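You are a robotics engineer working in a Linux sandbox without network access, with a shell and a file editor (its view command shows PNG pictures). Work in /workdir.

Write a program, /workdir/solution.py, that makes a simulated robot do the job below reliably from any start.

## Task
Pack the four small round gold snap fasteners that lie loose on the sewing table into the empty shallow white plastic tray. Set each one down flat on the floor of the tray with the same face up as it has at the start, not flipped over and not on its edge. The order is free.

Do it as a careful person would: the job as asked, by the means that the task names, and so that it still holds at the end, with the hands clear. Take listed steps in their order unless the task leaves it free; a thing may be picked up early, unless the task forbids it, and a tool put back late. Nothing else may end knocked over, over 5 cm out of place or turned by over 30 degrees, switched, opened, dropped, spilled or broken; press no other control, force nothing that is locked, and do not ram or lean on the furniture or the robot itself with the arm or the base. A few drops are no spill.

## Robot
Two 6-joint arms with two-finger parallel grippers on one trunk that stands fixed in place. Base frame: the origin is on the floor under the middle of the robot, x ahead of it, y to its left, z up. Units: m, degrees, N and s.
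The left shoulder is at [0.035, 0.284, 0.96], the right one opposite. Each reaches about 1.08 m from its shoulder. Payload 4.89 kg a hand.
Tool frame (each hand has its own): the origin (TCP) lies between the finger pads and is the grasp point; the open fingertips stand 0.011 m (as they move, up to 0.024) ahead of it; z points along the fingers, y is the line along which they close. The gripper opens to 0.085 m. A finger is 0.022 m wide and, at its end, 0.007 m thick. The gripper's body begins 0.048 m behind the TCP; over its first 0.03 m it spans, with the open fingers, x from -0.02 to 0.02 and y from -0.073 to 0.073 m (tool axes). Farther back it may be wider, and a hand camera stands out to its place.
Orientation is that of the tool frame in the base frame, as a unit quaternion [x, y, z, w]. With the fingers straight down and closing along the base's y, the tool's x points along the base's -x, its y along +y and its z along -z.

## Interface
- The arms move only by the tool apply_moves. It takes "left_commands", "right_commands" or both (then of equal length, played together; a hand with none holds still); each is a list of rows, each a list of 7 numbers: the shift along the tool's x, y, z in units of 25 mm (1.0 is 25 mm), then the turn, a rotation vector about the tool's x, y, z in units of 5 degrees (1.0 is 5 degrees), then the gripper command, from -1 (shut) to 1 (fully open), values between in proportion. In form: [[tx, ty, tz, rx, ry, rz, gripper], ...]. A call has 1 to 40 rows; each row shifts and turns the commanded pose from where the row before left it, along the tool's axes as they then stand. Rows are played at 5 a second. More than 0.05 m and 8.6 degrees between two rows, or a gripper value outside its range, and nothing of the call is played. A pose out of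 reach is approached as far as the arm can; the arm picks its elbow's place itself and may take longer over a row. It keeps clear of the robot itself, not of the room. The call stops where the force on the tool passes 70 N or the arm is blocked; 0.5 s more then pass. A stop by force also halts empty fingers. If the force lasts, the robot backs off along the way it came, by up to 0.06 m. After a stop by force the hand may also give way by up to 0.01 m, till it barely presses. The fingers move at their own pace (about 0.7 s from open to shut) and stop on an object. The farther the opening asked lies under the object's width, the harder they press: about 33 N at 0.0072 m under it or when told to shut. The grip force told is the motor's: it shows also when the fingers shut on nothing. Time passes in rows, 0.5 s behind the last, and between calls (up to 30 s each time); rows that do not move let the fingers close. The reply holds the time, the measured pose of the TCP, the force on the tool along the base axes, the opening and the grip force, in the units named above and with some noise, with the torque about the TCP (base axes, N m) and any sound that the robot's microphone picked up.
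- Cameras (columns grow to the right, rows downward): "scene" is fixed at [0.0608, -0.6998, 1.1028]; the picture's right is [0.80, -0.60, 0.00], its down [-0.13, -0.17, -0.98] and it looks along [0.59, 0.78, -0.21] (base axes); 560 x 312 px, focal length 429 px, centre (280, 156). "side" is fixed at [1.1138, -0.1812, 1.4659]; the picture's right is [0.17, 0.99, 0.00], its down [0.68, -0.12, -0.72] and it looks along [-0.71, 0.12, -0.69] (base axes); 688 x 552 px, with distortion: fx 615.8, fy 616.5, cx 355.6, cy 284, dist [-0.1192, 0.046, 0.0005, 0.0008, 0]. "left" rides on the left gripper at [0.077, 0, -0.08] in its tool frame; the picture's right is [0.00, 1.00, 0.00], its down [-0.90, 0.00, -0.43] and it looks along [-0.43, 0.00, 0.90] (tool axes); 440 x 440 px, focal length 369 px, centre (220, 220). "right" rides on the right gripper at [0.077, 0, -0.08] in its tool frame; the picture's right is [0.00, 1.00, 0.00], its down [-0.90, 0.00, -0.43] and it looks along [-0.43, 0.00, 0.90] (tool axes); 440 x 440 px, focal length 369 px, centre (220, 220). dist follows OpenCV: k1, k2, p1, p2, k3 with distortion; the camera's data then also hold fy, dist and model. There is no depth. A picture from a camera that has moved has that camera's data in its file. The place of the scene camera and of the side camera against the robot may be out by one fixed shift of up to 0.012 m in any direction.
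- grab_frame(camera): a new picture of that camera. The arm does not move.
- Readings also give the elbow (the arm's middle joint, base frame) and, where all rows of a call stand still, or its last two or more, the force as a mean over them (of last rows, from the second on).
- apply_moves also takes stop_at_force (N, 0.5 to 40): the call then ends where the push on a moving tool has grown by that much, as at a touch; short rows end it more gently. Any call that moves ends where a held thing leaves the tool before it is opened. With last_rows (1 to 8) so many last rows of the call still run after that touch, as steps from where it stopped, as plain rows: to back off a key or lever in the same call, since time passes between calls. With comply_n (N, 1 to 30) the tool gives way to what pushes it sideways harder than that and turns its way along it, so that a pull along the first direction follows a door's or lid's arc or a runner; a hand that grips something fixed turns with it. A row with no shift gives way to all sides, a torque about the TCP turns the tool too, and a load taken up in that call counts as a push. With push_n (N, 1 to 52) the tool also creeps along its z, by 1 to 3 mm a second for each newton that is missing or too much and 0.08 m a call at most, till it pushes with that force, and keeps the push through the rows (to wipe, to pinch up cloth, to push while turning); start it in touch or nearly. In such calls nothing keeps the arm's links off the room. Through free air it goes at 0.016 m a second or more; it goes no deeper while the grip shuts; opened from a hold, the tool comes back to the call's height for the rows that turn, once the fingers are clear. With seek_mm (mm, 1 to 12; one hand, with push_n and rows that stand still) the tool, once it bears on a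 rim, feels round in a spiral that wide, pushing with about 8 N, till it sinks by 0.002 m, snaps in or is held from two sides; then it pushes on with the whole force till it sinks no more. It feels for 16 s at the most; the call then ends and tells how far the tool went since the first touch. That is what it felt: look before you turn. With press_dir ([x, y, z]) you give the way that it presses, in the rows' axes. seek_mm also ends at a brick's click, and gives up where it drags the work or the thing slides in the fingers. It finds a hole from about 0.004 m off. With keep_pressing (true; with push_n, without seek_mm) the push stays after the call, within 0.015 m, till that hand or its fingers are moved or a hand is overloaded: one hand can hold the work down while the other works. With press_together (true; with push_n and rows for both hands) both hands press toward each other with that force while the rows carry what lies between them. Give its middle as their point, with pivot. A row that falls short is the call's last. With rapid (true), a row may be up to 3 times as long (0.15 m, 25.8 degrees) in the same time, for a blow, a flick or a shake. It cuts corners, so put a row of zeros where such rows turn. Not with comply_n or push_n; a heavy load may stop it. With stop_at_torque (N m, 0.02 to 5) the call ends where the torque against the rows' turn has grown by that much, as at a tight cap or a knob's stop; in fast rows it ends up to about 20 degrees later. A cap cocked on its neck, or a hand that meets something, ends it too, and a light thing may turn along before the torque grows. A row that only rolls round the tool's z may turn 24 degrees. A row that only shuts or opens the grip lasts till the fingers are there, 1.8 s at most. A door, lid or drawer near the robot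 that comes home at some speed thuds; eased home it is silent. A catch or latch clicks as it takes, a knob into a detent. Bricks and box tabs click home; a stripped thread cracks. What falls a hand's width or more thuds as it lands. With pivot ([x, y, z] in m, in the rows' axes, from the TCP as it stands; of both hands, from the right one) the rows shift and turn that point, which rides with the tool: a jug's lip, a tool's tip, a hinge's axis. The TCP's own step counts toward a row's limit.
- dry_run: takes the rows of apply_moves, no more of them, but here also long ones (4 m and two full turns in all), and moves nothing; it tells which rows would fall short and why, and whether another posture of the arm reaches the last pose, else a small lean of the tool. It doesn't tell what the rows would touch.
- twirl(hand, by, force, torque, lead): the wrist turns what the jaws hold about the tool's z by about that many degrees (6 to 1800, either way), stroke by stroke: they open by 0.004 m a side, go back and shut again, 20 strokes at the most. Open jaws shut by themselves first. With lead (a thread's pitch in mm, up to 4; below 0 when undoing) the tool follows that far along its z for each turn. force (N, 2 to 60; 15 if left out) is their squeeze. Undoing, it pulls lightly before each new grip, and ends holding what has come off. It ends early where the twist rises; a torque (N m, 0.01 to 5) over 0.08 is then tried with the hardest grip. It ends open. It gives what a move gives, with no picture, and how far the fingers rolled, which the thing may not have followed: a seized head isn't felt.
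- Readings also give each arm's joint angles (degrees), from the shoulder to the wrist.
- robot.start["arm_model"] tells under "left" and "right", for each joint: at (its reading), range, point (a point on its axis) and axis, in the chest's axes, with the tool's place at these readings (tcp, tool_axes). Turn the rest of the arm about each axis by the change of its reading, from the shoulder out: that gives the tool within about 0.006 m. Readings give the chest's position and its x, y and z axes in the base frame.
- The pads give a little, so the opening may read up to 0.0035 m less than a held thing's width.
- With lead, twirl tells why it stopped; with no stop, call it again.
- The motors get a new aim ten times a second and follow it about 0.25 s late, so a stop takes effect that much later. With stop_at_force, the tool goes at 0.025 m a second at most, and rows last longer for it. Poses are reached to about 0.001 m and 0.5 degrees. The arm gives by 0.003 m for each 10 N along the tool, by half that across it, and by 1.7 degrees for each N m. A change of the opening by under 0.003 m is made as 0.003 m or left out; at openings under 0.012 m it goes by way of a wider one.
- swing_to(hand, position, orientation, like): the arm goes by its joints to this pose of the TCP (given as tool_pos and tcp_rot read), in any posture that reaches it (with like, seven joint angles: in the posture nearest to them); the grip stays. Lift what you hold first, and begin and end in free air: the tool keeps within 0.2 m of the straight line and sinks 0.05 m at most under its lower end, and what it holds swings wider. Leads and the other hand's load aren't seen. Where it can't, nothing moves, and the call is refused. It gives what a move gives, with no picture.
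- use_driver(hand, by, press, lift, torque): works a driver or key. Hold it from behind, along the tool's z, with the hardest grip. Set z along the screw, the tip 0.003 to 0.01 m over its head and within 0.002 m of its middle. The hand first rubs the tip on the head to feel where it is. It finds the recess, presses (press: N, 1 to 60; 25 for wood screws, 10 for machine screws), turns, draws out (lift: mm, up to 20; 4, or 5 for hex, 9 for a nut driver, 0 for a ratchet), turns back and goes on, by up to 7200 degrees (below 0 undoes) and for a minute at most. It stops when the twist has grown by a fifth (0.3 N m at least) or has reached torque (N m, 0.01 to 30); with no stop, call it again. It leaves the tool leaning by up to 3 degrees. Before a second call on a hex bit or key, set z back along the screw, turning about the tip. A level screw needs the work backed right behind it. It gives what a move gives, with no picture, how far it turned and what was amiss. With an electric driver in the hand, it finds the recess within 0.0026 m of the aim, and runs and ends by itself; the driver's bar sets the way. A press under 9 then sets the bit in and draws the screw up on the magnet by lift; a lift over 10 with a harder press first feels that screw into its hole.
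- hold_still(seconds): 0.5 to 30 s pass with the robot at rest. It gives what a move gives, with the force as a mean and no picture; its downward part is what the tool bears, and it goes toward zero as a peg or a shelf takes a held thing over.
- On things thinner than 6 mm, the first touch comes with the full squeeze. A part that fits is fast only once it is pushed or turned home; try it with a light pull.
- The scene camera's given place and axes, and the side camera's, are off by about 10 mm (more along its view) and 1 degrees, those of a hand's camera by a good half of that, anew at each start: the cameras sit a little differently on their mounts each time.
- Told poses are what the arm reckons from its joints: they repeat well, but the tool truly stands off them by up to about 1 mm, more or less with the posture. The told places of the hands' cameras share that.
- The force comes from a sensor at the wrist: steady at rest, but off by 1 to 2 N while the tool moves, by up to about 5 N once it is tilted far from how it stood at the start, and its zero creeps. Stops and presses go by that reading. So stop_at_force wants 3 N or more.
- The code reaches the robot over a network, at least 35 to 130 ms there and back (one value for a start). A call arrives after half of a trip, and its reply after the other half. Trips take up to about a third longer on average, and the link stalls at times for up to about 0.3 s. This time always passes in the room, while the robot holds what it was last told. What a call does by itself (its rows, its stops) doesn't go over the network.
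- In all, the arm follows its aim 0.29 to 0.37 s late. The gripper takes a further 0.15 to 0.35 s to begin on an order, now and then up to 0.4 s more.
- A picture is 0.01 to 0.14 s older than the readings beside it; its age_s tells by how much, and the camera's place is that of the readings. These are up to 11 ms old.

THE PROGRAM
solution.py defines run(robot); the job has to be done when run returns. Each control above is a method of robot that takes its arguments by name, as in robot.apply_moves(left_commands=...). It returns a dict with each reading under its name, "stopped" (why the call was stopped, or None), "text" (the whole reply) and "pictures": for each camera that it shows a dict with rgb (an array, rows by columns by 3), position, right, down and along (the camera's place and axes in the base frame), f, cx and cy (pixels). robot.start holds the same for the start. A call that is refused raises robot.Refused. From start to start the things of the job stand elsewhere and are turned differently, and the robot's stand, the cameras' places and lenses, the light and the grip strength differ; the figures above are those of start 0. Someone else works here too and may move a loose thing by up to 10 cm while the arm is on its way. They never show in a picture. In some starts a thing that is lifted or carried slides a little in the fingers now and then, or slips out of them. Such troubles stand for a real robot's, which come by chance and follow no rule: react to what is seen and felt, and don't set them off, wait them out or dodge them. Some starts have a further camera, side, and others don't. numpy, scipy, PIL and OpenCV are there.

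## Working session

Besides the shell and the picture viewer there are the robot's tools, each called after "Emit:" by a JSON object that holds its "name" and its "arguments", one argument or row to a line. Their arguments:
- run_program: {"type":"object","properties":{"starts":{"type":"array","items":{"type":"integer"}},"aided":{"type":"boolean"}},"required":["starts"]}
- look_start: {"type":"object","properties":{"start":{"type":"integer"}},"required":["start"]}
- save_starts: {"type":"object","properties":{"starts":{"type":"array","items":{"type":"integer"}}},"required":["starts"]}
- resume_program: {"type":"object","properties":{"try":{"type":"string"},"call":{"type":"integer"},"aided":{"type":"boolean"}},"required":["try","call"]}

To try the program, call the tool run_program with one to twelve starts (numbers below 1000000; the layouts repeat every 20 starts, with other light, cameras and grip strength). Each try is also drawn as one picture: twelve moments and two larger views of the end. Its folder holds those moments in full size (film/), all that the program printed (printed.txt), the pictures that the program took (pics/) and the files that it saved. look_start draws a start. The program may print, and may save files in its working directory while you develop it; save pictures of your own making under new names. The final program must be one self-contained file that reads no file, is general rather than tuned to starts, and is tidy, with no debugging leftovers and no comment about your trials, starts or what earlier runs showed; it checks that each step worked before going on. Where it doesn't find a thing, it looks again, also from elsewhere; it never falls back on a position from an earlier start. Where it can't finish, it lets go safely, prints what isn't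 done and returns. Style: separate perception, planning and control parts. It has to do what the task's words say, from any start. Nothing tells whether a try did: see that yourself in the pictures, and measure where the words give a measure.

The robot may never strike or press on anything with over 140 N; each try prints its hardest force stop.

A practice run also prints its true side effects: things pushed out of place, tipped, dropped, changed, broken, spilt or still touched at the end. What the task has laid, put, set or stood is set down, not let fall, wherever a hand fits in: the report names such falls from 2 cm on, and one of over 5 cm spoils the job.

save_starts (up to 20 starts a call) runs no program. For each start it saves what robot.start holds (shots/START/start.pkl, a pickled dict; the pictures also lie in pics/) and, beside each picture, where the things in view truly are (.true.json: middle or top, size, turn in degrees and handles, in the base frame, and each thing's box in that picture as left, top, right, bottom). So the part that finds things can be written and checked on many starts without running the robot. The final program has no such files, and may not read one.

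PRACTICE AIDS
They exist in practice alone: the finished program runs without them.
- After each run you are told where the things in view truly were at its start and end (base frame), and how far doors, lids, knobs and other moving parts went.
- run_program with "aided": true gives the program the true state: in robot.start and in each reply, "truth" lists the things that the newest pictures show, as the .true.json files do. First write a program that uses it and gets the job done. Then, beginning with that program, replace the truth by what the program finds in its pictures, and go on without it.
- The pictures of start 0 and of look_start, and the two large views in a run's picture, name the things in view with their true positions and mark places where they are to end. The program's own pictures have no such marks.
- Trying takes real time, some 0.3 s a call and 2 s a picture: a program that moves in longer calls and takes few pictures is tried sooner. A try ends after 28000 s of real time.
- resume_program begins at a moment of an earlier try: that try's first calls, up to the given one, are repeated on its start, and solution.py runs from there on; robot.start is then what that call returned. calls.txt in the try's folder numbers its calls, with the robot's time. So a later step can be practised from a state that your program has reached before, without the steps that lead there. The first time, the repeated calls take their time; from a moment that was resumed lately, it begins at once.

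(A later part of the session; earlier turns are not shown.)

Emit:
{"name": "run_program", "arguments": {
  "starts": [2,5,6,7],
  "aided": true
}}

```text
start 2: the program ran to its end; ended at 315 s after 139 calls; force stops 0; side effects: none; picture: runs/005_start2/film.png
truly, at the start (base frame, m): snap fastener middle [0.514, -0.092, 0.802], turned 25.0 degrees; pod tray top [0.509, 0.021, 0.804], turned -87.0 degrees; snap fastener middle [0.648, -0.222, 0.802], turned -110.0 degrees; snap fastener middle [0.575, 0.452, 0.802], turned 50.0 degrees; snap fastener middle [0.611, 0.225, 0.802], turned 65.0 degrees; pod tray middle [0.509, 0.021, 0.817], turned -87.0 degrees; pincushion middle [0.742, 0.325, 0.831], turned 96.0 degrees; leather tab middle [0.761, 0.227, 0.801], turned -174.0 degrees; sewing machine stitch length dial middle [0.863, 0.367, 1.015], turned to 60.0 degrees (shut 0.0, open 120.0); snap press lever middle [0.839, 0.083, 1.08], turned to -0.0 degrees (shut 0.0, open 40.0); sewing machine power switch middle [0.828, 0.384, 0.838], slid to 0.0 (shut 0.0, open 0.018); quilted coaster middle [0.742, 0.476, 0.802], turned 96.0 degrees; snap press ram middle [0.856, 0.085, 0.938], slid to -0.0 (shut 0.0, open 0.06); sewing machine hand wheel middle [0.934, 0.311, 1.015], turned to -0.0 degrees (shut 0.0, open 360.0); little wreath middle [0.834, -0.208, 0.811], turned 96.0 degrees; sewing machine middle [0.914, 0.513, 0.943], turned -84.0 degrees
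truly, at the end (base frame, m): snap fastener middle [0.514, -0.092, 0.802], turned 25.0 degrees; pod tray top [0.509, 0.021, 0.804], turned -87.0 degrees; snap fastener middle [0.68, -0.293, 0.802], turned 67.0 degrees; snap fastener middle [0.575, 0.452, 0.802], turned 50.0 degrees; snap fastener middle [0.611, 0.225, 0.802], turned 65.0 degrees; quilted coaster middle [0.742, 0.476, 0.802], turned 96.0 degrees; quilted coaster middle [0.728, 0.615, 0.802], turned 96.0 degrees; sewing machine stitch length dial middle [0.863, 0.367, 1.015], turned to 60.0 degrees (shut 0.0, open 120.0); thimble middle [0.683, 0.711, 0.811], turned 96.0 degrees; pincushion middle [0.742, 0.325, 0.831], turned 96.0 degrees
truly, parts that move: sewing machine stitch length dial turns from 0 (shut) to 120 (open) degrees: 60 at the start, 60 to 60 on the way, 60 at the end; snap press lever turns from 0 (shut) to 40 (open) degrees: -0 at the start, -0 to -0 on the way, -0 at the end; sewing machine power switch slides from 0 (shut) to 18 (open) mm: 0 at the start, 0 to 0 on the way, 0 at the end; snap press ram slides from 0 (shut) to 60 (open) mm: -0 at the start, -0 to -0 on the way, -0 at the end; sewing machine hand wheel turns from 0 (shut) to 360 (open) degrees: -0 at the start, -0 to -0 on the way, -0 at the end; glue gun stand switch slides from 0 (shut) to 18 (open) mm: 0 at the start, 0 to 0 on the way, 0 at the end
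EXP stud down Att(stud up 0.6478,-0.2218 stud 0 misfit 0.050 relief 0.081) TRUE [0.648, -0.222, 0.802] 0 -110.0
EXP stud down Att(on its edge 0.6474,-0.2266 stud 90 misfit 0.157 relief 0.228) TRUE [0.648, -0.227, 0.807] 90 179.0
EXP setback a snap isn't where it was
EXP setback a snap isn't where it was
EXP stud down Att(stud down 0.6842,-0.3091 stud 0 misfit 0.052 relief 0.006) TRUE [0.684, -0.309, 0.802] 180 -67.0
EXP stud up Att(stud down 0.6841,-0.3090 stud 0 misfit 0.050 relief 0.007) TRUE [0.684, -0.309, 0.802] 180 -67.0
EXP stud up Att(stud down 0.6802,-0.2917 stud 0 misfit 0.043 relief 0.006) TRUE None None None
EXP stud up Att(on its edge 0.6792,-0.2988 stud -90 misfit 0.169 relief 0.219) TRUE [0.68, -0.299, 0.807] 90 0.0
EXP stud up Att(stud up 0.6799,-0.2929 stud 0 misfit 0.054 relief 0.058) TRUE [0.68, -0.293, 0.802] 0 67.0

start 5: the program ran to its end; ended at 236 s after 108 calls; force stops 0; side effects: none; picture: runs/005_start5/film.png
truly, at the start (base frame, m): snap fastener middle [0.512, -0.098, 0.802], turned -36.0 degrees; pod tray top [0.603, -0.086, 0.804], turned 84.0 degrees; snap fastener middle [0.607, -0.271, 0.802], turned 34.0 degrees; snap fastener middle [0.697, -0.055, 0.802], turned 25.0 degrees; snap fastener middle [0.562, 0.193, 0.802], turned -54.0 degrees; pod tray middle [0.603, -0.086, 0.817], turned 84.0 degrees; pincushion middle [0.817, 0.122, 0.831], turned 84.0 degrees; leather tab middle [0.816, 0.022, 0.801], turned 174.0 degrees; snap press ram middle [0.88, -0.136, 0.938], slid to -0.0 (shut 0.0, open 0.06); quilted coaster middle [0.848, 0.27, 0.802], turned 84.0 degrees; sewing machine power switch middle [0.914, 0.162, 0.838], slid to 0.0 (shut 0.0, open 0.018)
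truly, at the end (base frame, m): snap fastener middle [0.512, -0.098, 0.802], turned -36.0 degrees; pod tray top [0.603, -0.086, 0.804], turned 84.0 degrees; snap fastener middle [0.585, -0.351, 0.802], turned 174.0 degrees; snap fastener middle [0.697, -0.055, 0.802], turned 25.0 degrees; snap fastener middle [0.562, 0.193, 0.802], turned -54.0 degrees; gift bow middle [0.745, -0.544, 0.811], turned 84.0 degrees; little wreath middle [0.799, -0.419, 0.811], turned 84.0 degrees
truly, parts that move: snap press ram slides from 0 (shut) to 60 (open) mm: -0 at the start, -0 to -0 on the way, -0 at the end; sewing machine power switch slides from 0 (shut) to 18 (open) mm: 0 at the start, 0 to 0 on the way, 0 at the end; glue gun stand switch slides from 0 (shut) to 18 (open) mm: 0 at the start, 0 to 0 on the way, 0 at the end
EXP stud down Att(stud up 0.6077,-0.2710 stud 0 misfit 0.072 relief 0.107) TRUE [0.607, -0.271, 0.802] 0 34.0
EXP stud down Att(stud up 0.5877,-0.3444 stud 0 misfit 0.058 relief 0.123) TRUE [0.587, -0.345, 0.802] 0 33.0
EXP stud down Att(on its edge 0.5871,-0.3373 stud -90 misfit 0.147 relief 0.270) TRUE [0.587, -0.337, 0.807] 90 1.0
EXP stud down Att(stud down 0.5889,-0.3383 stud 0 misfit 0.045 relief 0.013) TRUE [0.589, -0.338, 0.802] 180 146.0
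EXP stud up Att(stud down 0.5889,-0.3384 stud 0 misfit 0.044 relief 0.011) TRUE [0.589, -0.338, 0.802] 180 146.0
EXP stud up Att(stud up 0.5859,-0.3503 stud 0 misfit 0.068 relief 0.140) TRUE [0.585, -0.351, 0.802] 0 174.0

start 6: the program ran to its end; ended at 494 s after 224 calls; force stops 0; side effects: none; picture: runs/005_start6/film.png
truly, at the start (base frame, m): snap fastener middle [0.558, -0.044, 0.802], turned 19.0 degrees; pod tray top [0.664, 0.077, 0.804], turned 71.0 degrees; snap fastener middle [0.594, -0.137, 0.802], turned -1.0 degrees; snap fastener middle [0.761, 0.224, 0.802], turned -50.0 degrees; snap fastener middle [0.529, 0.096, 0.802], turned -111.0 degrees; pod tray middle [0.664, 0.077, 0.817], turned 71.0 degrees; snap press lever middle [0.911, -0.004, 1.08], turned to -0.0 degrees (shut 0.0, open 40.0); pincushion middle [0.846, 0.248, 0.831], turned 88.0 degrees; snap press ram middle [0.929, -0.004, 0.938], slid to -0.0 (shut 0.0, open 0.06); sewing machine stitch length dial middle [0.972, 0.275, 1.015], turned to 60.0 degrees (shut 0.0, open 120.0); leather tab middle [0.853, 0.148, 0.801], turned 178.0 degrees; little wreath middle [0.871, -0.293, 0.811], turned 88.0 degrees
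truly, at the end (base frame, m): snap fastener middle [0.558, -0.044, 0.802], turned 19.0 degrees; pod tray top [0.664, 0.077, 0.804], turned 71.0 degrees; snap fastener middle [0.604, -0.212, 0.802], turned 68.0 degrees; snap fastener middle [0.761, 0.224, 0.802], turned -50.0 degrees; snap fastener middle [0.529, 0.096, 0.802], turned -111.0 degrees
truly, parts that move: snap press lever turns from 0 (shut) to 40 (open) degrees: -0 at the start, -0 to -0 on the way, -0 at the end; snap press ram slides from 0 (shut) to 60 (open) mm: -0 at the start, -0 to -0 on the way, -0 at the end; sewing machine stitch length dial turns from 0 (shut) to 120 (open) degrees: 60 at the start, 60 to 60 on the way, 60 at the end; glue gun stand switch slides from 0 (shut) to 18 (open) mm: 0 at the start, 0 to 0 on the way, 0 at the end
EXP stud down Att(stud up 0.5937,-0.1368 stud 0 misfit 0.062 relief 0.108) TRUE [0.594, -0.137, 0.802] 0 -1.0
EXP stud down Att(stud up 0.5829,-0.1599 stud 0 misfit 0.059 relief 0.129) TRUE [0.583, -0.16, 0.802] 0 -1.0
EXP stud down Att(stud up 0.5773,-0.1788 stud 0 misfit 0.049 relief 0.118) TRUE [0.577, -0.179, 0.802] 0 -64.0
EXP stud down Att(on its edge 0.5754,-0.1869 stud 90 misfit 0.121 relief 0.210) TRUE [0.576, -0.187, 0.807] 90 -1.0
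EXP setback a snap slipped out of the fingers
EXP stud down Att(on its edge 0.6088,-0.1698 stud 120 misfit 0.129 relief 0.319) TRUE [0.609, -0.17, 0.807] 90 -153.0
EXP stud down Att(stud down 0.6074,-0.1749 stud 0 misfit 0.051 relief 0.006) TRUE [0.608, -0.175, 0.802] 180 -22.0
EXP stud up Att(stud down 0.6074,-0.1748 stud 0 misfit 0.047 relief 0.005) TRUE [0.608, -0.175, 0.802] 180 -22.0
EXP stud up Att(stud down 0.6154,-0.1957 stud 0 misfit 0.044 relief 0.006) TRUE [0.616, -0.196, 0.802] 180 22.0
EXP stud up Att(stud down 0.6149,-0.2119 stud 0 misfit 0.039 relief 0.006) TRUE [0.615, -0.212, 0.802] 180 22.0
EXP stud up Att(on its edge 0.6153,-0.2184 stud -90 misfit 0.109 relief 0.267) TRUE [0.616, -0.218, 0.807] 90 0.0
EXP setback a snap slipped out of the fingers
EXP stud up Att(on its edge 0.6058,-0.2030 stud 36 misfit 0.105 relief 0.242) TRUE [0.606, -0.203, 0.807] 90 -53.0
EXP stud up Att(stud up 0.6039,-0.2113 stud 0 misfit 0.056 relief 0.104) TRUE [0.604, -0.212, 0.802] 0 68.0

start 7: the program ran to its end; ended at 223 s after 104 calls; force stops 0; side effects: none; picture: runs/005_start7/film.png
truly, at the start (base frame, m): snap fastener middle [0.775, -0.346, 0.802], turned -84.0 degrees; pod tray top [0.626, 0.041, 0.804], turned 41.0 degrees; snap fastener middle [0.673, -0.096, 0.802], turned 98.0 degrees; snap fastener middle [0.714, 0.205, 0.802], turned 139.0 degrees; snap fastener middle [0.721, 0.444, 0.802], turned 125.0 degrees; pod tray middle [0.626, 0.041, 0.817], turned 41.0 degrees; pincushion middle [0.844, 0.256, 0.831], turned 93.0 degrees; quilted coaster middle [0.851, 0.407, 0.802], turned 93.0 degrees; sewing machine stitch length dial middle [0.968, 0.293, 1.015], turned to 60.0 degrees (shut 0.0, open 120.0); quilted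 coaster middle [0.844, 0.547, 0.802], turned 93.0 degrees; sewing machine power switch middle [0.933, 0.311, 0.838], slid to 0.0 (shut 0.0, open 0.018); leather tab middle [0.86, 0.157, 0.801], turned -177.0 degrees; thimble middle [0.804, 0.645, 0.811], turned 93.0 degrees; snap press lever middle [0.93, 0.01, 1.08], turned to -0.0 degrees (shut 0.0, open 40.0); thread spool middle [1.027, 0.396, 1.096], turned 93.0 degrees; sewing machine middle [1.025, 0.436, 0.943], turned -87.0 degrees
truly, at the end (base frame, m): snap fastener middle [0.733, -0.303, 0.802], turned 45.0 degrees; pod tray top [0.626, 0.041, 0.804], turned 41.0 degrees; snap fastener middle [0.673, -0.096, 0.802], turned 98.0 degrees; snap fastener middle [0.714, 0.205, 0.802], turned 139.0 degrees; snap fastener middle [0.721, 0.444, 0.802], turned 125.0 degrees
truly, parts that move: sewing machine stitch length dial turns from 0 (shut) to 120 (open) degrees: 60 at the start, 60 to 60 on the way, 60 at the end; sewing machine power switch slides from 0 (shut) to 18 (open) mm: 0 at the start, 0 to 0 on the way, 0 at the end; snap press lever turns from 0 (shut) to 40 (open) degrees: -0 at the start, -0 to -0 on the way, -0 at the end; snap press ram slides from 0 (shut) to 60 (open) mm: -0 at the start, -0 to -0 on the way, -0 at the end; glue gun stand switch slides from 0 (shut) to 18 (open) mm: 0 at the start, 0 to 0 on the way, 0 at the end; glue gun trigger slides from 0 (shut) to 12 (open) mm: -0 at the start, -0 to -0 on the way, -0 at the end
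EXP stud down Att(stud up 0.7752,-0.3463 stud 0 misfit 0.053 relief 0.088) TRUE [0.775, -0.346, 0.802] 0 -84.0
EXP setback the fingers didn't shut on the snap
EXP setback a snap isn't where it was
EXP stud down Att(stud up 0.7530,-0.2821 stud 0 misfit 0.057 relief 0.084) TRUE [0.753, -0.282, 0.802] 0 -80.0
EXP stud down Att(on its edge 0.7336,-0.2906 stud 96 misfit 0.128 relief 0.249) TRUE [0.734, -0.291, 0.807] 90 -177.0
EXP stud down Att(stud down 0.7341,-0.3000 stud 0 misfit 0.047 relief 0.014) TRUE None None None
EXP stud up Att(stud down 0.7341,-0.2999 stud 0 misfit 0.050 relief 0.014) TRUE None None None
EXP stud up Att(stud up 0.7331,-0.3026 stud 0 misfit 0.045 relief 0.079) TRUE [0.733, -0.303, 0.802] 0 45.0
```

```bash
cd /workdir && ls runs/005_start2; grep -n "EXP\|turning" runs/005_start6/log.txt | cut -c1-150; grep -n "EXP" runs/005_start2/log.txt | cut -c1-100; awk '/on its edge 0.6474/{f=1} f{print; n++} n>45{exit}' runs/005_start2/log.txt | cut -c1-200
```

```text
calls.txt
film
film.png
log.txt
looks.pkl
pics
printed.txt
solution.py
47:EXP stud down Att(stud up 0.5937,-0.1368 stud 0 misfit 0.062 relief 0.108) TRUE [0.594, -0.137, 0.802] 0 -1.0
48:    plan_turning_place -> [ 0.584 -0.16 ]
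73:EXP stud down Att(stud up 0.5829,-0.1599 stud 0 misfit 0.059 relief 0.129) TRUE [0.583, -0.16, 0.802] 0 -1.0
74:    plan_turning_place -> [ 0.584 -0.16 ]
98:EXP stud down Att(stud up 0.5773,-0.1788 stud 0 misfit 0.049 relief 0.118) TRUE [0.577, -0.179, 0.802] 0 -64.0
99:    plan_turning_place -> [ 0.576 -0.18 ]
129:EXP stud down Att(on its edge 0.5754,-0.1869 stud 90 misfit 0.121 relief 0.210) TRUE [0.576, -0.187, 0.807] 90 -1.0
130:    plan_turning_place -> [ 0.576 -0.188]
144:EXP setback a snap slipped out of the fingers
160:EXP stud down Att(on its edge 0.6088,-0.1698 stud 120 misfit 0.129 relief 0.319) TRUE [0.609, -0.17, 0.807] 90 -153.0
161:    plan_turning_place -> [ 0.608 -0.168]
193:EXP stud down Att(stud down 0.6074,-0.1749 stud 0 misfit 0.051 relief 0.006) TRUE [0.608, -0.175, 0.802] 180 -22.0
209:EXP stud up Att(stud down 0.6074,-0.1748 stud 0 misfit 0.047 relief 0.005) TRUE [0.608, -0.175, 0.802] 180 -22.0
210:    plan_turning_place -> [ 0.608 -0.176]
240:EXP stud up Att(stud down 0.6154,-0.1957 stud 0 misfit 0.044 relief 0.006) TRUE [0.616, -0.196, 0.802] 180 22.0
241:    plan_turning_place -> [ 0.616 -0.196]
271:EXP stud up Att(stud down 0.6149,-0.2119 stud 0 misfit 0.039 relief 0.006) TRUE [0.615, -0.212, 0.802] 180 22.0
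272:    plan_turning_place -> [ 0.616 -0.212]
302:EXP stud up Att(on its edge 0.6153,-0.2184 stud -90 misfit 0.109 relief 0.267) TRUE [0.616, -0.218, 0.807] 90 0.0
303:    plan_turning_place -> [ 0.616 -0.22 ]
317:EXP setback a snap slipped out of the fingers
333:EXP stud up Att(on its edge 0.6058,-0.2030 stud 36 misfit 0.105 relief 0.242) TRUE [0.606, -0.203, 0.807] 90 -53.0
334:    plan_turning_place -> [ 0.604 -0.204]
360:EXP stud up Att(stud up 0.6039,-0.2113 stud 0 misfit 0.056 relief 0.104) TRUE [0.604, -0.212, 0.802] 0 68.0
47:EXP stud down Att(stud up 0.6478,-0.2218 stud 0 misfit 0.050 relief 0.081) TRUE [0.648, -0.222, 0
78:EXP stud down Att(on its edge 0.6474,-0.2266 stud 90 misfit 0.157 relief 0.228) TRUE [0.648, -0.2
103:EXP setback a snap isn't where it was
107:EXP setback a snap isn't where it was
123:EXP stud down Att(stud down 0.6842,-0.3091 stud 0 misfit 0.052 relief 0.006) TRUE [0.684, -0.309
139:EXP stud up Att(stud down 0.6841,-0.3090 stud 0 misfit 0.050 relief 0.007) TRUE [0.684, -0.309, 
170:EXP stud up Att(stud down 0.6802,-0.2917 stud 0 misfit 0.043 relief 0.006) TRUE None None None
201:EXP stud up Att(on its edge 0.6792,-0.2988 stud -90 misfit 0.169 relief 0.219) TRUE [0.68, -0.29
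228:EXP stud up Att(stud up 0.6799,-0.2929 stud 0 misfit 0.054 relief 0.058) TRUE [0.68, -0.293, 0.8
    find_attitude -> Att(on its edge 0.6474,-0.2266 stud 90 misfit 0.157 relief 0.228)
EXP stud down Att(on its edge 0.6474,-0.2266 stud 90 misfit 0.157 relief 0.228) TRUE [0.648, -0.227, 0.807] 90 179.0
    plan_turning_place -> [ 0.648 -0.228]
    plan_grasp -> Spot(0.6474,-0.2266 yaw -90.0 lean 0 room 0.1580)
    plan_grasp -> Spot(0.6474,-0.2266 yaw 0.0 lean 0 room 0.1470)
44 108.4 right 31 [0.6471, -0.2264, 0.8719] gap 0.0295 0.0 F [0.9, 0.3, -0.3]  
45 110.8 right 8 [0.6473, -0.2261, 0.8338] gap 0.0295 0.0 F [0.1, 0.9, -0.6]  
46 113.3 right 14 [0.6469, -0.2262, 0.8234] gap 0.0295 0.1 F [0.9, 0.6, 1.1] stopped in row 9 (right hand): the force on the tool changed by as muc 
47 114.4 right 2 [0.647, -0.226, 0.8271] gap 0.0295 0.0 F [0.6, 0.6, -0.7]  
48 117.0 right 6 [0.647, -0.226, 0.8272] gap 0.014 37.9 F [0.7, 1.1, -0.7]  
49 119.2 right 7 [0.6471, -0.2261, 0.8704] gap 0.014 37.8 F [0.5, 0.7, -0.9]  
50 127.4 right 37 [0.6485, -0.2427, 0.8714] gap 0.014 37.5 F [2.1, 1.5, -2.4]  
51 129.7 right 8 [0.6484, -0.2426, 0.8338] gap 0.014 37.5 F [1.6, 1.7, -1.7]  
52 131.9 right 11 [0.6485, -0.243, 0.8259] gap 0.014 37.5 F [2.0, 2.1, -0.4] stopped in row 8 (right hand): the force on the tool changed by as muc 
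53 134.3 right 6 [0.6486, -0.243, 0.826] gap 0.0238 0.0 F [2.1, 2.1, -1.2]  
54 136.3 right 6 [0.6484, -0.2429, 0.8672] gap 0.0238 0.1 F [2.0, 1.7, -2.0]  
55 138.9 right 9 [0.6487, -0.2284, 0.8723] gap 0.0295 0.1 F [1.3, -0.1, 0.0]  
56 look right ['set_down', 'turn_over', 'dev_main'] 
    find_snaps -> [S(0.6487,-0.2337 c1.13)]
57 143.5 right 19 [0.6484, -0.2331, 0.9539] gap 0.0295 0.0 F [0.8, 0.6, -1.0]  
58 look right ['sight', 'examine', 'dev_main'] 
    find_snaps -> [S(0.6497,-0.2352 c1.04)]
    plan_grasp -> Spot(0.6497,-0.2352 yaw 0.0 lean 0 room 0.1557)
59 145.2 right 4 [0.6499, -0.235, 0.8718] gap 0.0295 0.1 F [-0.2, 0.5, 0.1]  
60 look right ['sight', 'examine', 'dev_main'] s(0.514,-0.092,0.802 t0) s(0.683,-0.306,0.803 t180) s(0.575,0.452,0.802 t0) s(0.611,0.225,0.802 t0) p(0.509,0.021,0.817 t0)
    find_snaps -> []
EXP setback a snap isn't where it was
61 146.9 right 4 [0.6498, -0.2347, 0.9538] gap 0.0295 0.0 F [1.1, 0.1, -0.2]  
62 look right ['sight', 'examine', 'dev_main'] s(0.514,-0.092,0.802 t0) s(0.684,-0.309,0.802 t180) s(0.575,0.452,0.802 t0) s(0.611,0.225,0.802 t0) p(0.509,0.021,0.817 t0)
    find_snaps -> [S(0.6857,-0.3097 c1.03)]
EXP setback a snap isn't where it was
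63 148.6 right 4 [0.6857, -0.31, 0.9537] gap 0.0295 0.1 F [1.2, 0.4, -1.3]  
64 look right ['sight', 'examine', 'dev_main'] s(0.514,-0.092,0.802 t0) s(0.684,-0.309,0.802 t180) s(0.575,0.452,0.802 t0) s(0.611,0.225,0.802 t0) p(0.509,0.021,0.817 t0)
    find_snaps -> [S(0.6855,-0.3091 c1.03)]
    plan_grasp -> Spot(0.6855,-0.3091 yaw 0.0 lean 0 room 0.2379)
65 150.3 right 4 [0.6855, -0.3092, 0.8715] gap 0.0295 0.1 F [0.3, 0.4, -0.1]  
66 look right ['sight', 'examine', 'dev_main'] s(0.514,-0.092,0.802 t0) s(0.684,-0.309,0.802 t180) s(0.575,0.452,0.802 t0) s(0.611,0.225,0.802 t0) p(0.509,0.021,0.817 t0)
    find_snaps -> [S(0.6859,-0.3092 c1.07)]
    find_attitude -> Att(stud down 0.6843,-0.3091 stud 0 misfit 0.045 relief 0.006)
67 153.8 right 13 [0.6857, -0.3088, 0.8717] gap 0.0295 0.0 F [0.8, 0.1, -0.9]  
68 look right ['sight', 'examine', 'dev_main'] s(0.514,-0.092,0.802 t0) s(0.684,-0.309,0.802 t180) s(0.575,0.452,0.802 t0) s(0.611,0.225,0.802 t0) p(0.509,0.021,0.817 t0)
    find_snaps -> [S(0.6850,-0.3103 c1.05)]
69 159.7 right 25 [0.6847, -0.3103, 0.8719] gap 0.0295 0.1 F [0.4, -0.3, -0.5]  
70 look right ['sight', 'examine', 'dev_main'] s(0.514,-0.092,0.802 t0) s(0.684,-0.309,0.802 t180) s(0.575,0.452,0.802 t0) s(0.611,0.225,0.802 t0) p(0.509,0.021,0.817 t0)
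    find_snaps -> [S(0.6850,-0.3078 c1.09)]
    find_attitude -> Att(stud down 0.6842,-0.3091 stud 0 misfit 0.052 relief 0.006)
```

```bash
cd /workdir && sed -n '74,90p;210,226p;272,288p' runs/005_start6/log.txt | cut -c1-200
```

```text
    plan_turning_place -> [ 0.584 -0.16 ]
40 85.3 right 22 [0.5828, -0.1734, 0.8592] gap 0.0303 0.1 F [4.3, 1.0, -1.6]  
41 87.2 right 6 [0.5829, -0.1732, 0.8313] gap 0.0303 0.0 F [3.9, 1.6, -1.4]  
42 89.7 right 14 [0.5828, -0.1733, 0.8215] gap 0.0303 0.1 F [4.2, 1.7, -1.3] stopped in row 10 (right hand): the force on the tool changed by as mu 
43 90.8 right 2 [0.5828, -0.1733, 0.8215] gap 0.0303 0.1 F [4.5, 1.1, -1.3]  
44 93.3 right 6 [0.583, -0.1734, 0.8218] gap 0.015 26.6 F [4.3, 1.0, -0.7]  
45 95.4 right 7 [0.5829, -0.1733, 0.8675] gap 0.015 26.7 F [4.2, 1.4, -1.6]  
46 100.1 right 20 [0.5842, -0.1456, 0.8715] gap 0.015 26.8 F [-2.9, -0.8, 1.6]  
47 102.4 right 8 [0.5841, -0.1458, 0.8339] gap 0.015 26.4 F [-2.9, -0.6, 1.4]  
48 104.6 right 11 [0.5844, -0.1456, 0.8258] gap 0.015 27.0 F [-3.6, -0.2, 1.9] stopped in row 8 (right hand): the force on the tool changed by as muc 
49 106.9 right 6 [0.5844, -0.1456, 0.8259] gap 0.0235 0.1 F [-3.1, -0.6, 1.2]  
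50 108.8 right 6 [0.5843, -0.1455, 0.8669] gap 0.0235 0.1 F [-3.0, -0.3, 0.7]  
51 111.3 right 9 [0.5842, -0.1595, 0.8713] gap 0.0303 0.0 F [-0.2, 0.5, -0.2]  
52 look right ['set_down', 'turn_over', 'dev_main'] s(0.558,-0.044,0.802 t0) s(0.577,-0.179,0.802 t0) s(0.761,0.224,0.802 t0) s(0.529,0.096,0.802 t0) p(0.664,0.077,0.817 t0)
    find_snaps -> [S(0.5769,-0.1791 c1.05)]
53 115.9 right 19 [0.5763, -0.1784, 0.9533] gap 0.0303 0.0 F [-0.4, 0.6, 0.0]  
54 look right ['sight', 'examine', 'dev_main'] s(0.558,-0.044,0.802 t0) s(0.577,-0.179,0.802 t0) s(0.761,0.224,0.802 t0) s(0.529,0.096,0.802 t0) p(0.664,0.077,0.817 t0)
    plan_turning_place -> [ 0.608 -0.176]
125 274.1 right 32 [0.6075, -0.1885, 0.8603] gap 0.0299 0.1 F [4.3, 1.3, -2.0]  
126 276.0 right 6 [0.6077, -0.1883, 0.8311] gap 0.0299 0.0 F [4.0, 1.2, -1.9]  
127 278.6 right 14 [0.6075, -0.1883, 0.8216] gap 0.0299 0.1 F [4.5, 1.5, -0.9] stopped in row 10 (right hand): the force on the tool changed by as mu 
128 279.7 right 2 [0.6075, -0.1883, 0.8216] gap 0.0299 0.0 F [4.4, 1.2, -1.1]  
129 282.2 right 6 [0.6075, -0.1884, 0.822] gap 0.0139 27.0 F [4.0, 1.0, -1.4]  
130 284.3 right 7 [0.6079, -0.1887, 0.867] gap 0.0139 26.8 F [4.2, 1.3, -2.2]  
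131 289.0 right 20 [0.6079, -0.162, 0.8709] gap 0.0139 26.9 F [-2.5, -0.4, 0.5]  
132 291.3 right 8 [0.608, -0.1623, 0.8328] gap 0.0139 27.0 F [-3.5, -0.4, 1.2]  
133 293.3 right 11 [0.6077, -0.162, 0.8257] gap 0.0139 26.8 F [-2.9, -0.3, 1.9] stopped in row 7 (right hand): the force on the tool changed by as muc 
134 295.6 right 6 [0.6077, -0.162, 0.8257] gap 0.0241 0.0 F [-3.3, -0.3, 1.5]  
135 297.6 right 6 [0.6075, -0.1615, 0.8667] gap 0.0241 0.1 F [-3.2, -0.6, 0.8]  
136 300.1 right 9 [0.6073, -0.1754, 0.8711] gap 0.0299 0.1 F [-0.1, 0.3, -0.4]  
137 look right ['set_down', 'turn_over', 'dev_main'] s(0.558,-0.044,0.802 t0) s(0.616,-0.196,0.802 t180) s(0.761,0.224,0.802 t0) s(0.529,0.096,0.802 t0) p(0.664,0.077,0.817 t0)
    find_snaps -> [S(0.6159,-0.1975 c1.13)]
138 304.7 right 19 [0.6165, -0.1968, 0.9533] gap 0.0299 0.2 F [-0.4, 0.7, -0.6]  
139 look right ['sight', 'examine', 'dev_main'] s(0.558,-0.044,0.802 t0) s(0.616,-0.196,0.802 t180) s(0.761,0.224,0.802 t0) s(0.529,0.096,0.802 t0) p(0.664,0.077,0.817 t0)
    plan_turning_place -> [ 0.616 -0.212]
167 371.9 right 32 [0.615, -0.2254, 0.8601] gap 0.0299 0.1 F [4.2, 0.9, -2.3]  
168 373.8 right 6 [0.6154, -0.2257, 0.831] gap 0.0299 0.1 F [4.2, 1.5, -1.8]  
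169 376.3 right 14 [0.615, -0.2255, 0.8214] gap 0.0299 0.1 F [4.0, 2.0, -0.9] stopped in row 9 (right hand): the force on the tool changed by as muc 
170 377.4 right 2 [0.615, -0.2255, 0.8214] gap 0.0299 0.1 F [3.7, 1.4, -1.4]  
171 379.9 right 6 [0.615, -0.2255, 0.8227] gap 0.0139 27.2 F [4.1, 1.3, -0.4]  
172 382.0 right 7 [0.6147, -0.2257, 0.8673] gap 0.0139 26.3 F [4.2, 1.4, -2.0]  
173 386.7 right 20 [0.6164, -0.1974, 0.8717] gap 0.0139 26.8 F [-3.7, -0.6, 0.8]  
174 389.1 right 8 [0.6165, -0.1975, 0.8334] gap 0.0139 26.7 F [-3.3, -0.4, 1.3]  
175 391.3 right 11 [0.6159, -0.197, 0.8259] gap 0.0139 26.8 F [-2.8, 0.0, 1.4] stopped in row 8 (right hand): the force on the tool changed by as muc 
176 393.6 right 6 [0.6159, -0.1971, 0.8259] gap 0.0241 0.0 F [-2.3, -0.2, 1.2]  
177 395.5 right 6 [0.616, -0.1969, 0.8667] gap 0.0241 0.1 F [-3.0, -0.3, 0.2]  
178 398.0 right 9 [0.6157, -0.2109, 0.8711] gap 0.0299 0.1 F [-0.3, 0.7, -0.1]  
179 look right ['set_down', 'turn_over', 'dev_main'] s(0.558,-0.044,0.802 t0) s(0.616,-0.218,0.807 t90) s(0.761,0.224,0.802 t0) s(0.529,0.096,0.802 t0) p(0.664,0.077,0.817 t0)
    find_snaps -> [S(0.6157,-0.2206 c0.81)]
180 402.6 right 19 [0.6159, -0.2212, 0.9532] gap 0.0299 0.0 F [-0.3, 0.1, -0.8]  
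181 look right ['sight', 'examine', 'dev_main'] s(0.558,-0.044,0.802 t0) s(0.616,-0.218,0.807 t90) s(0.761,0.224,0.802 t0) s(0.529,0.096,0.802 t0) p(0.664,0.077,0.817 t0)
```

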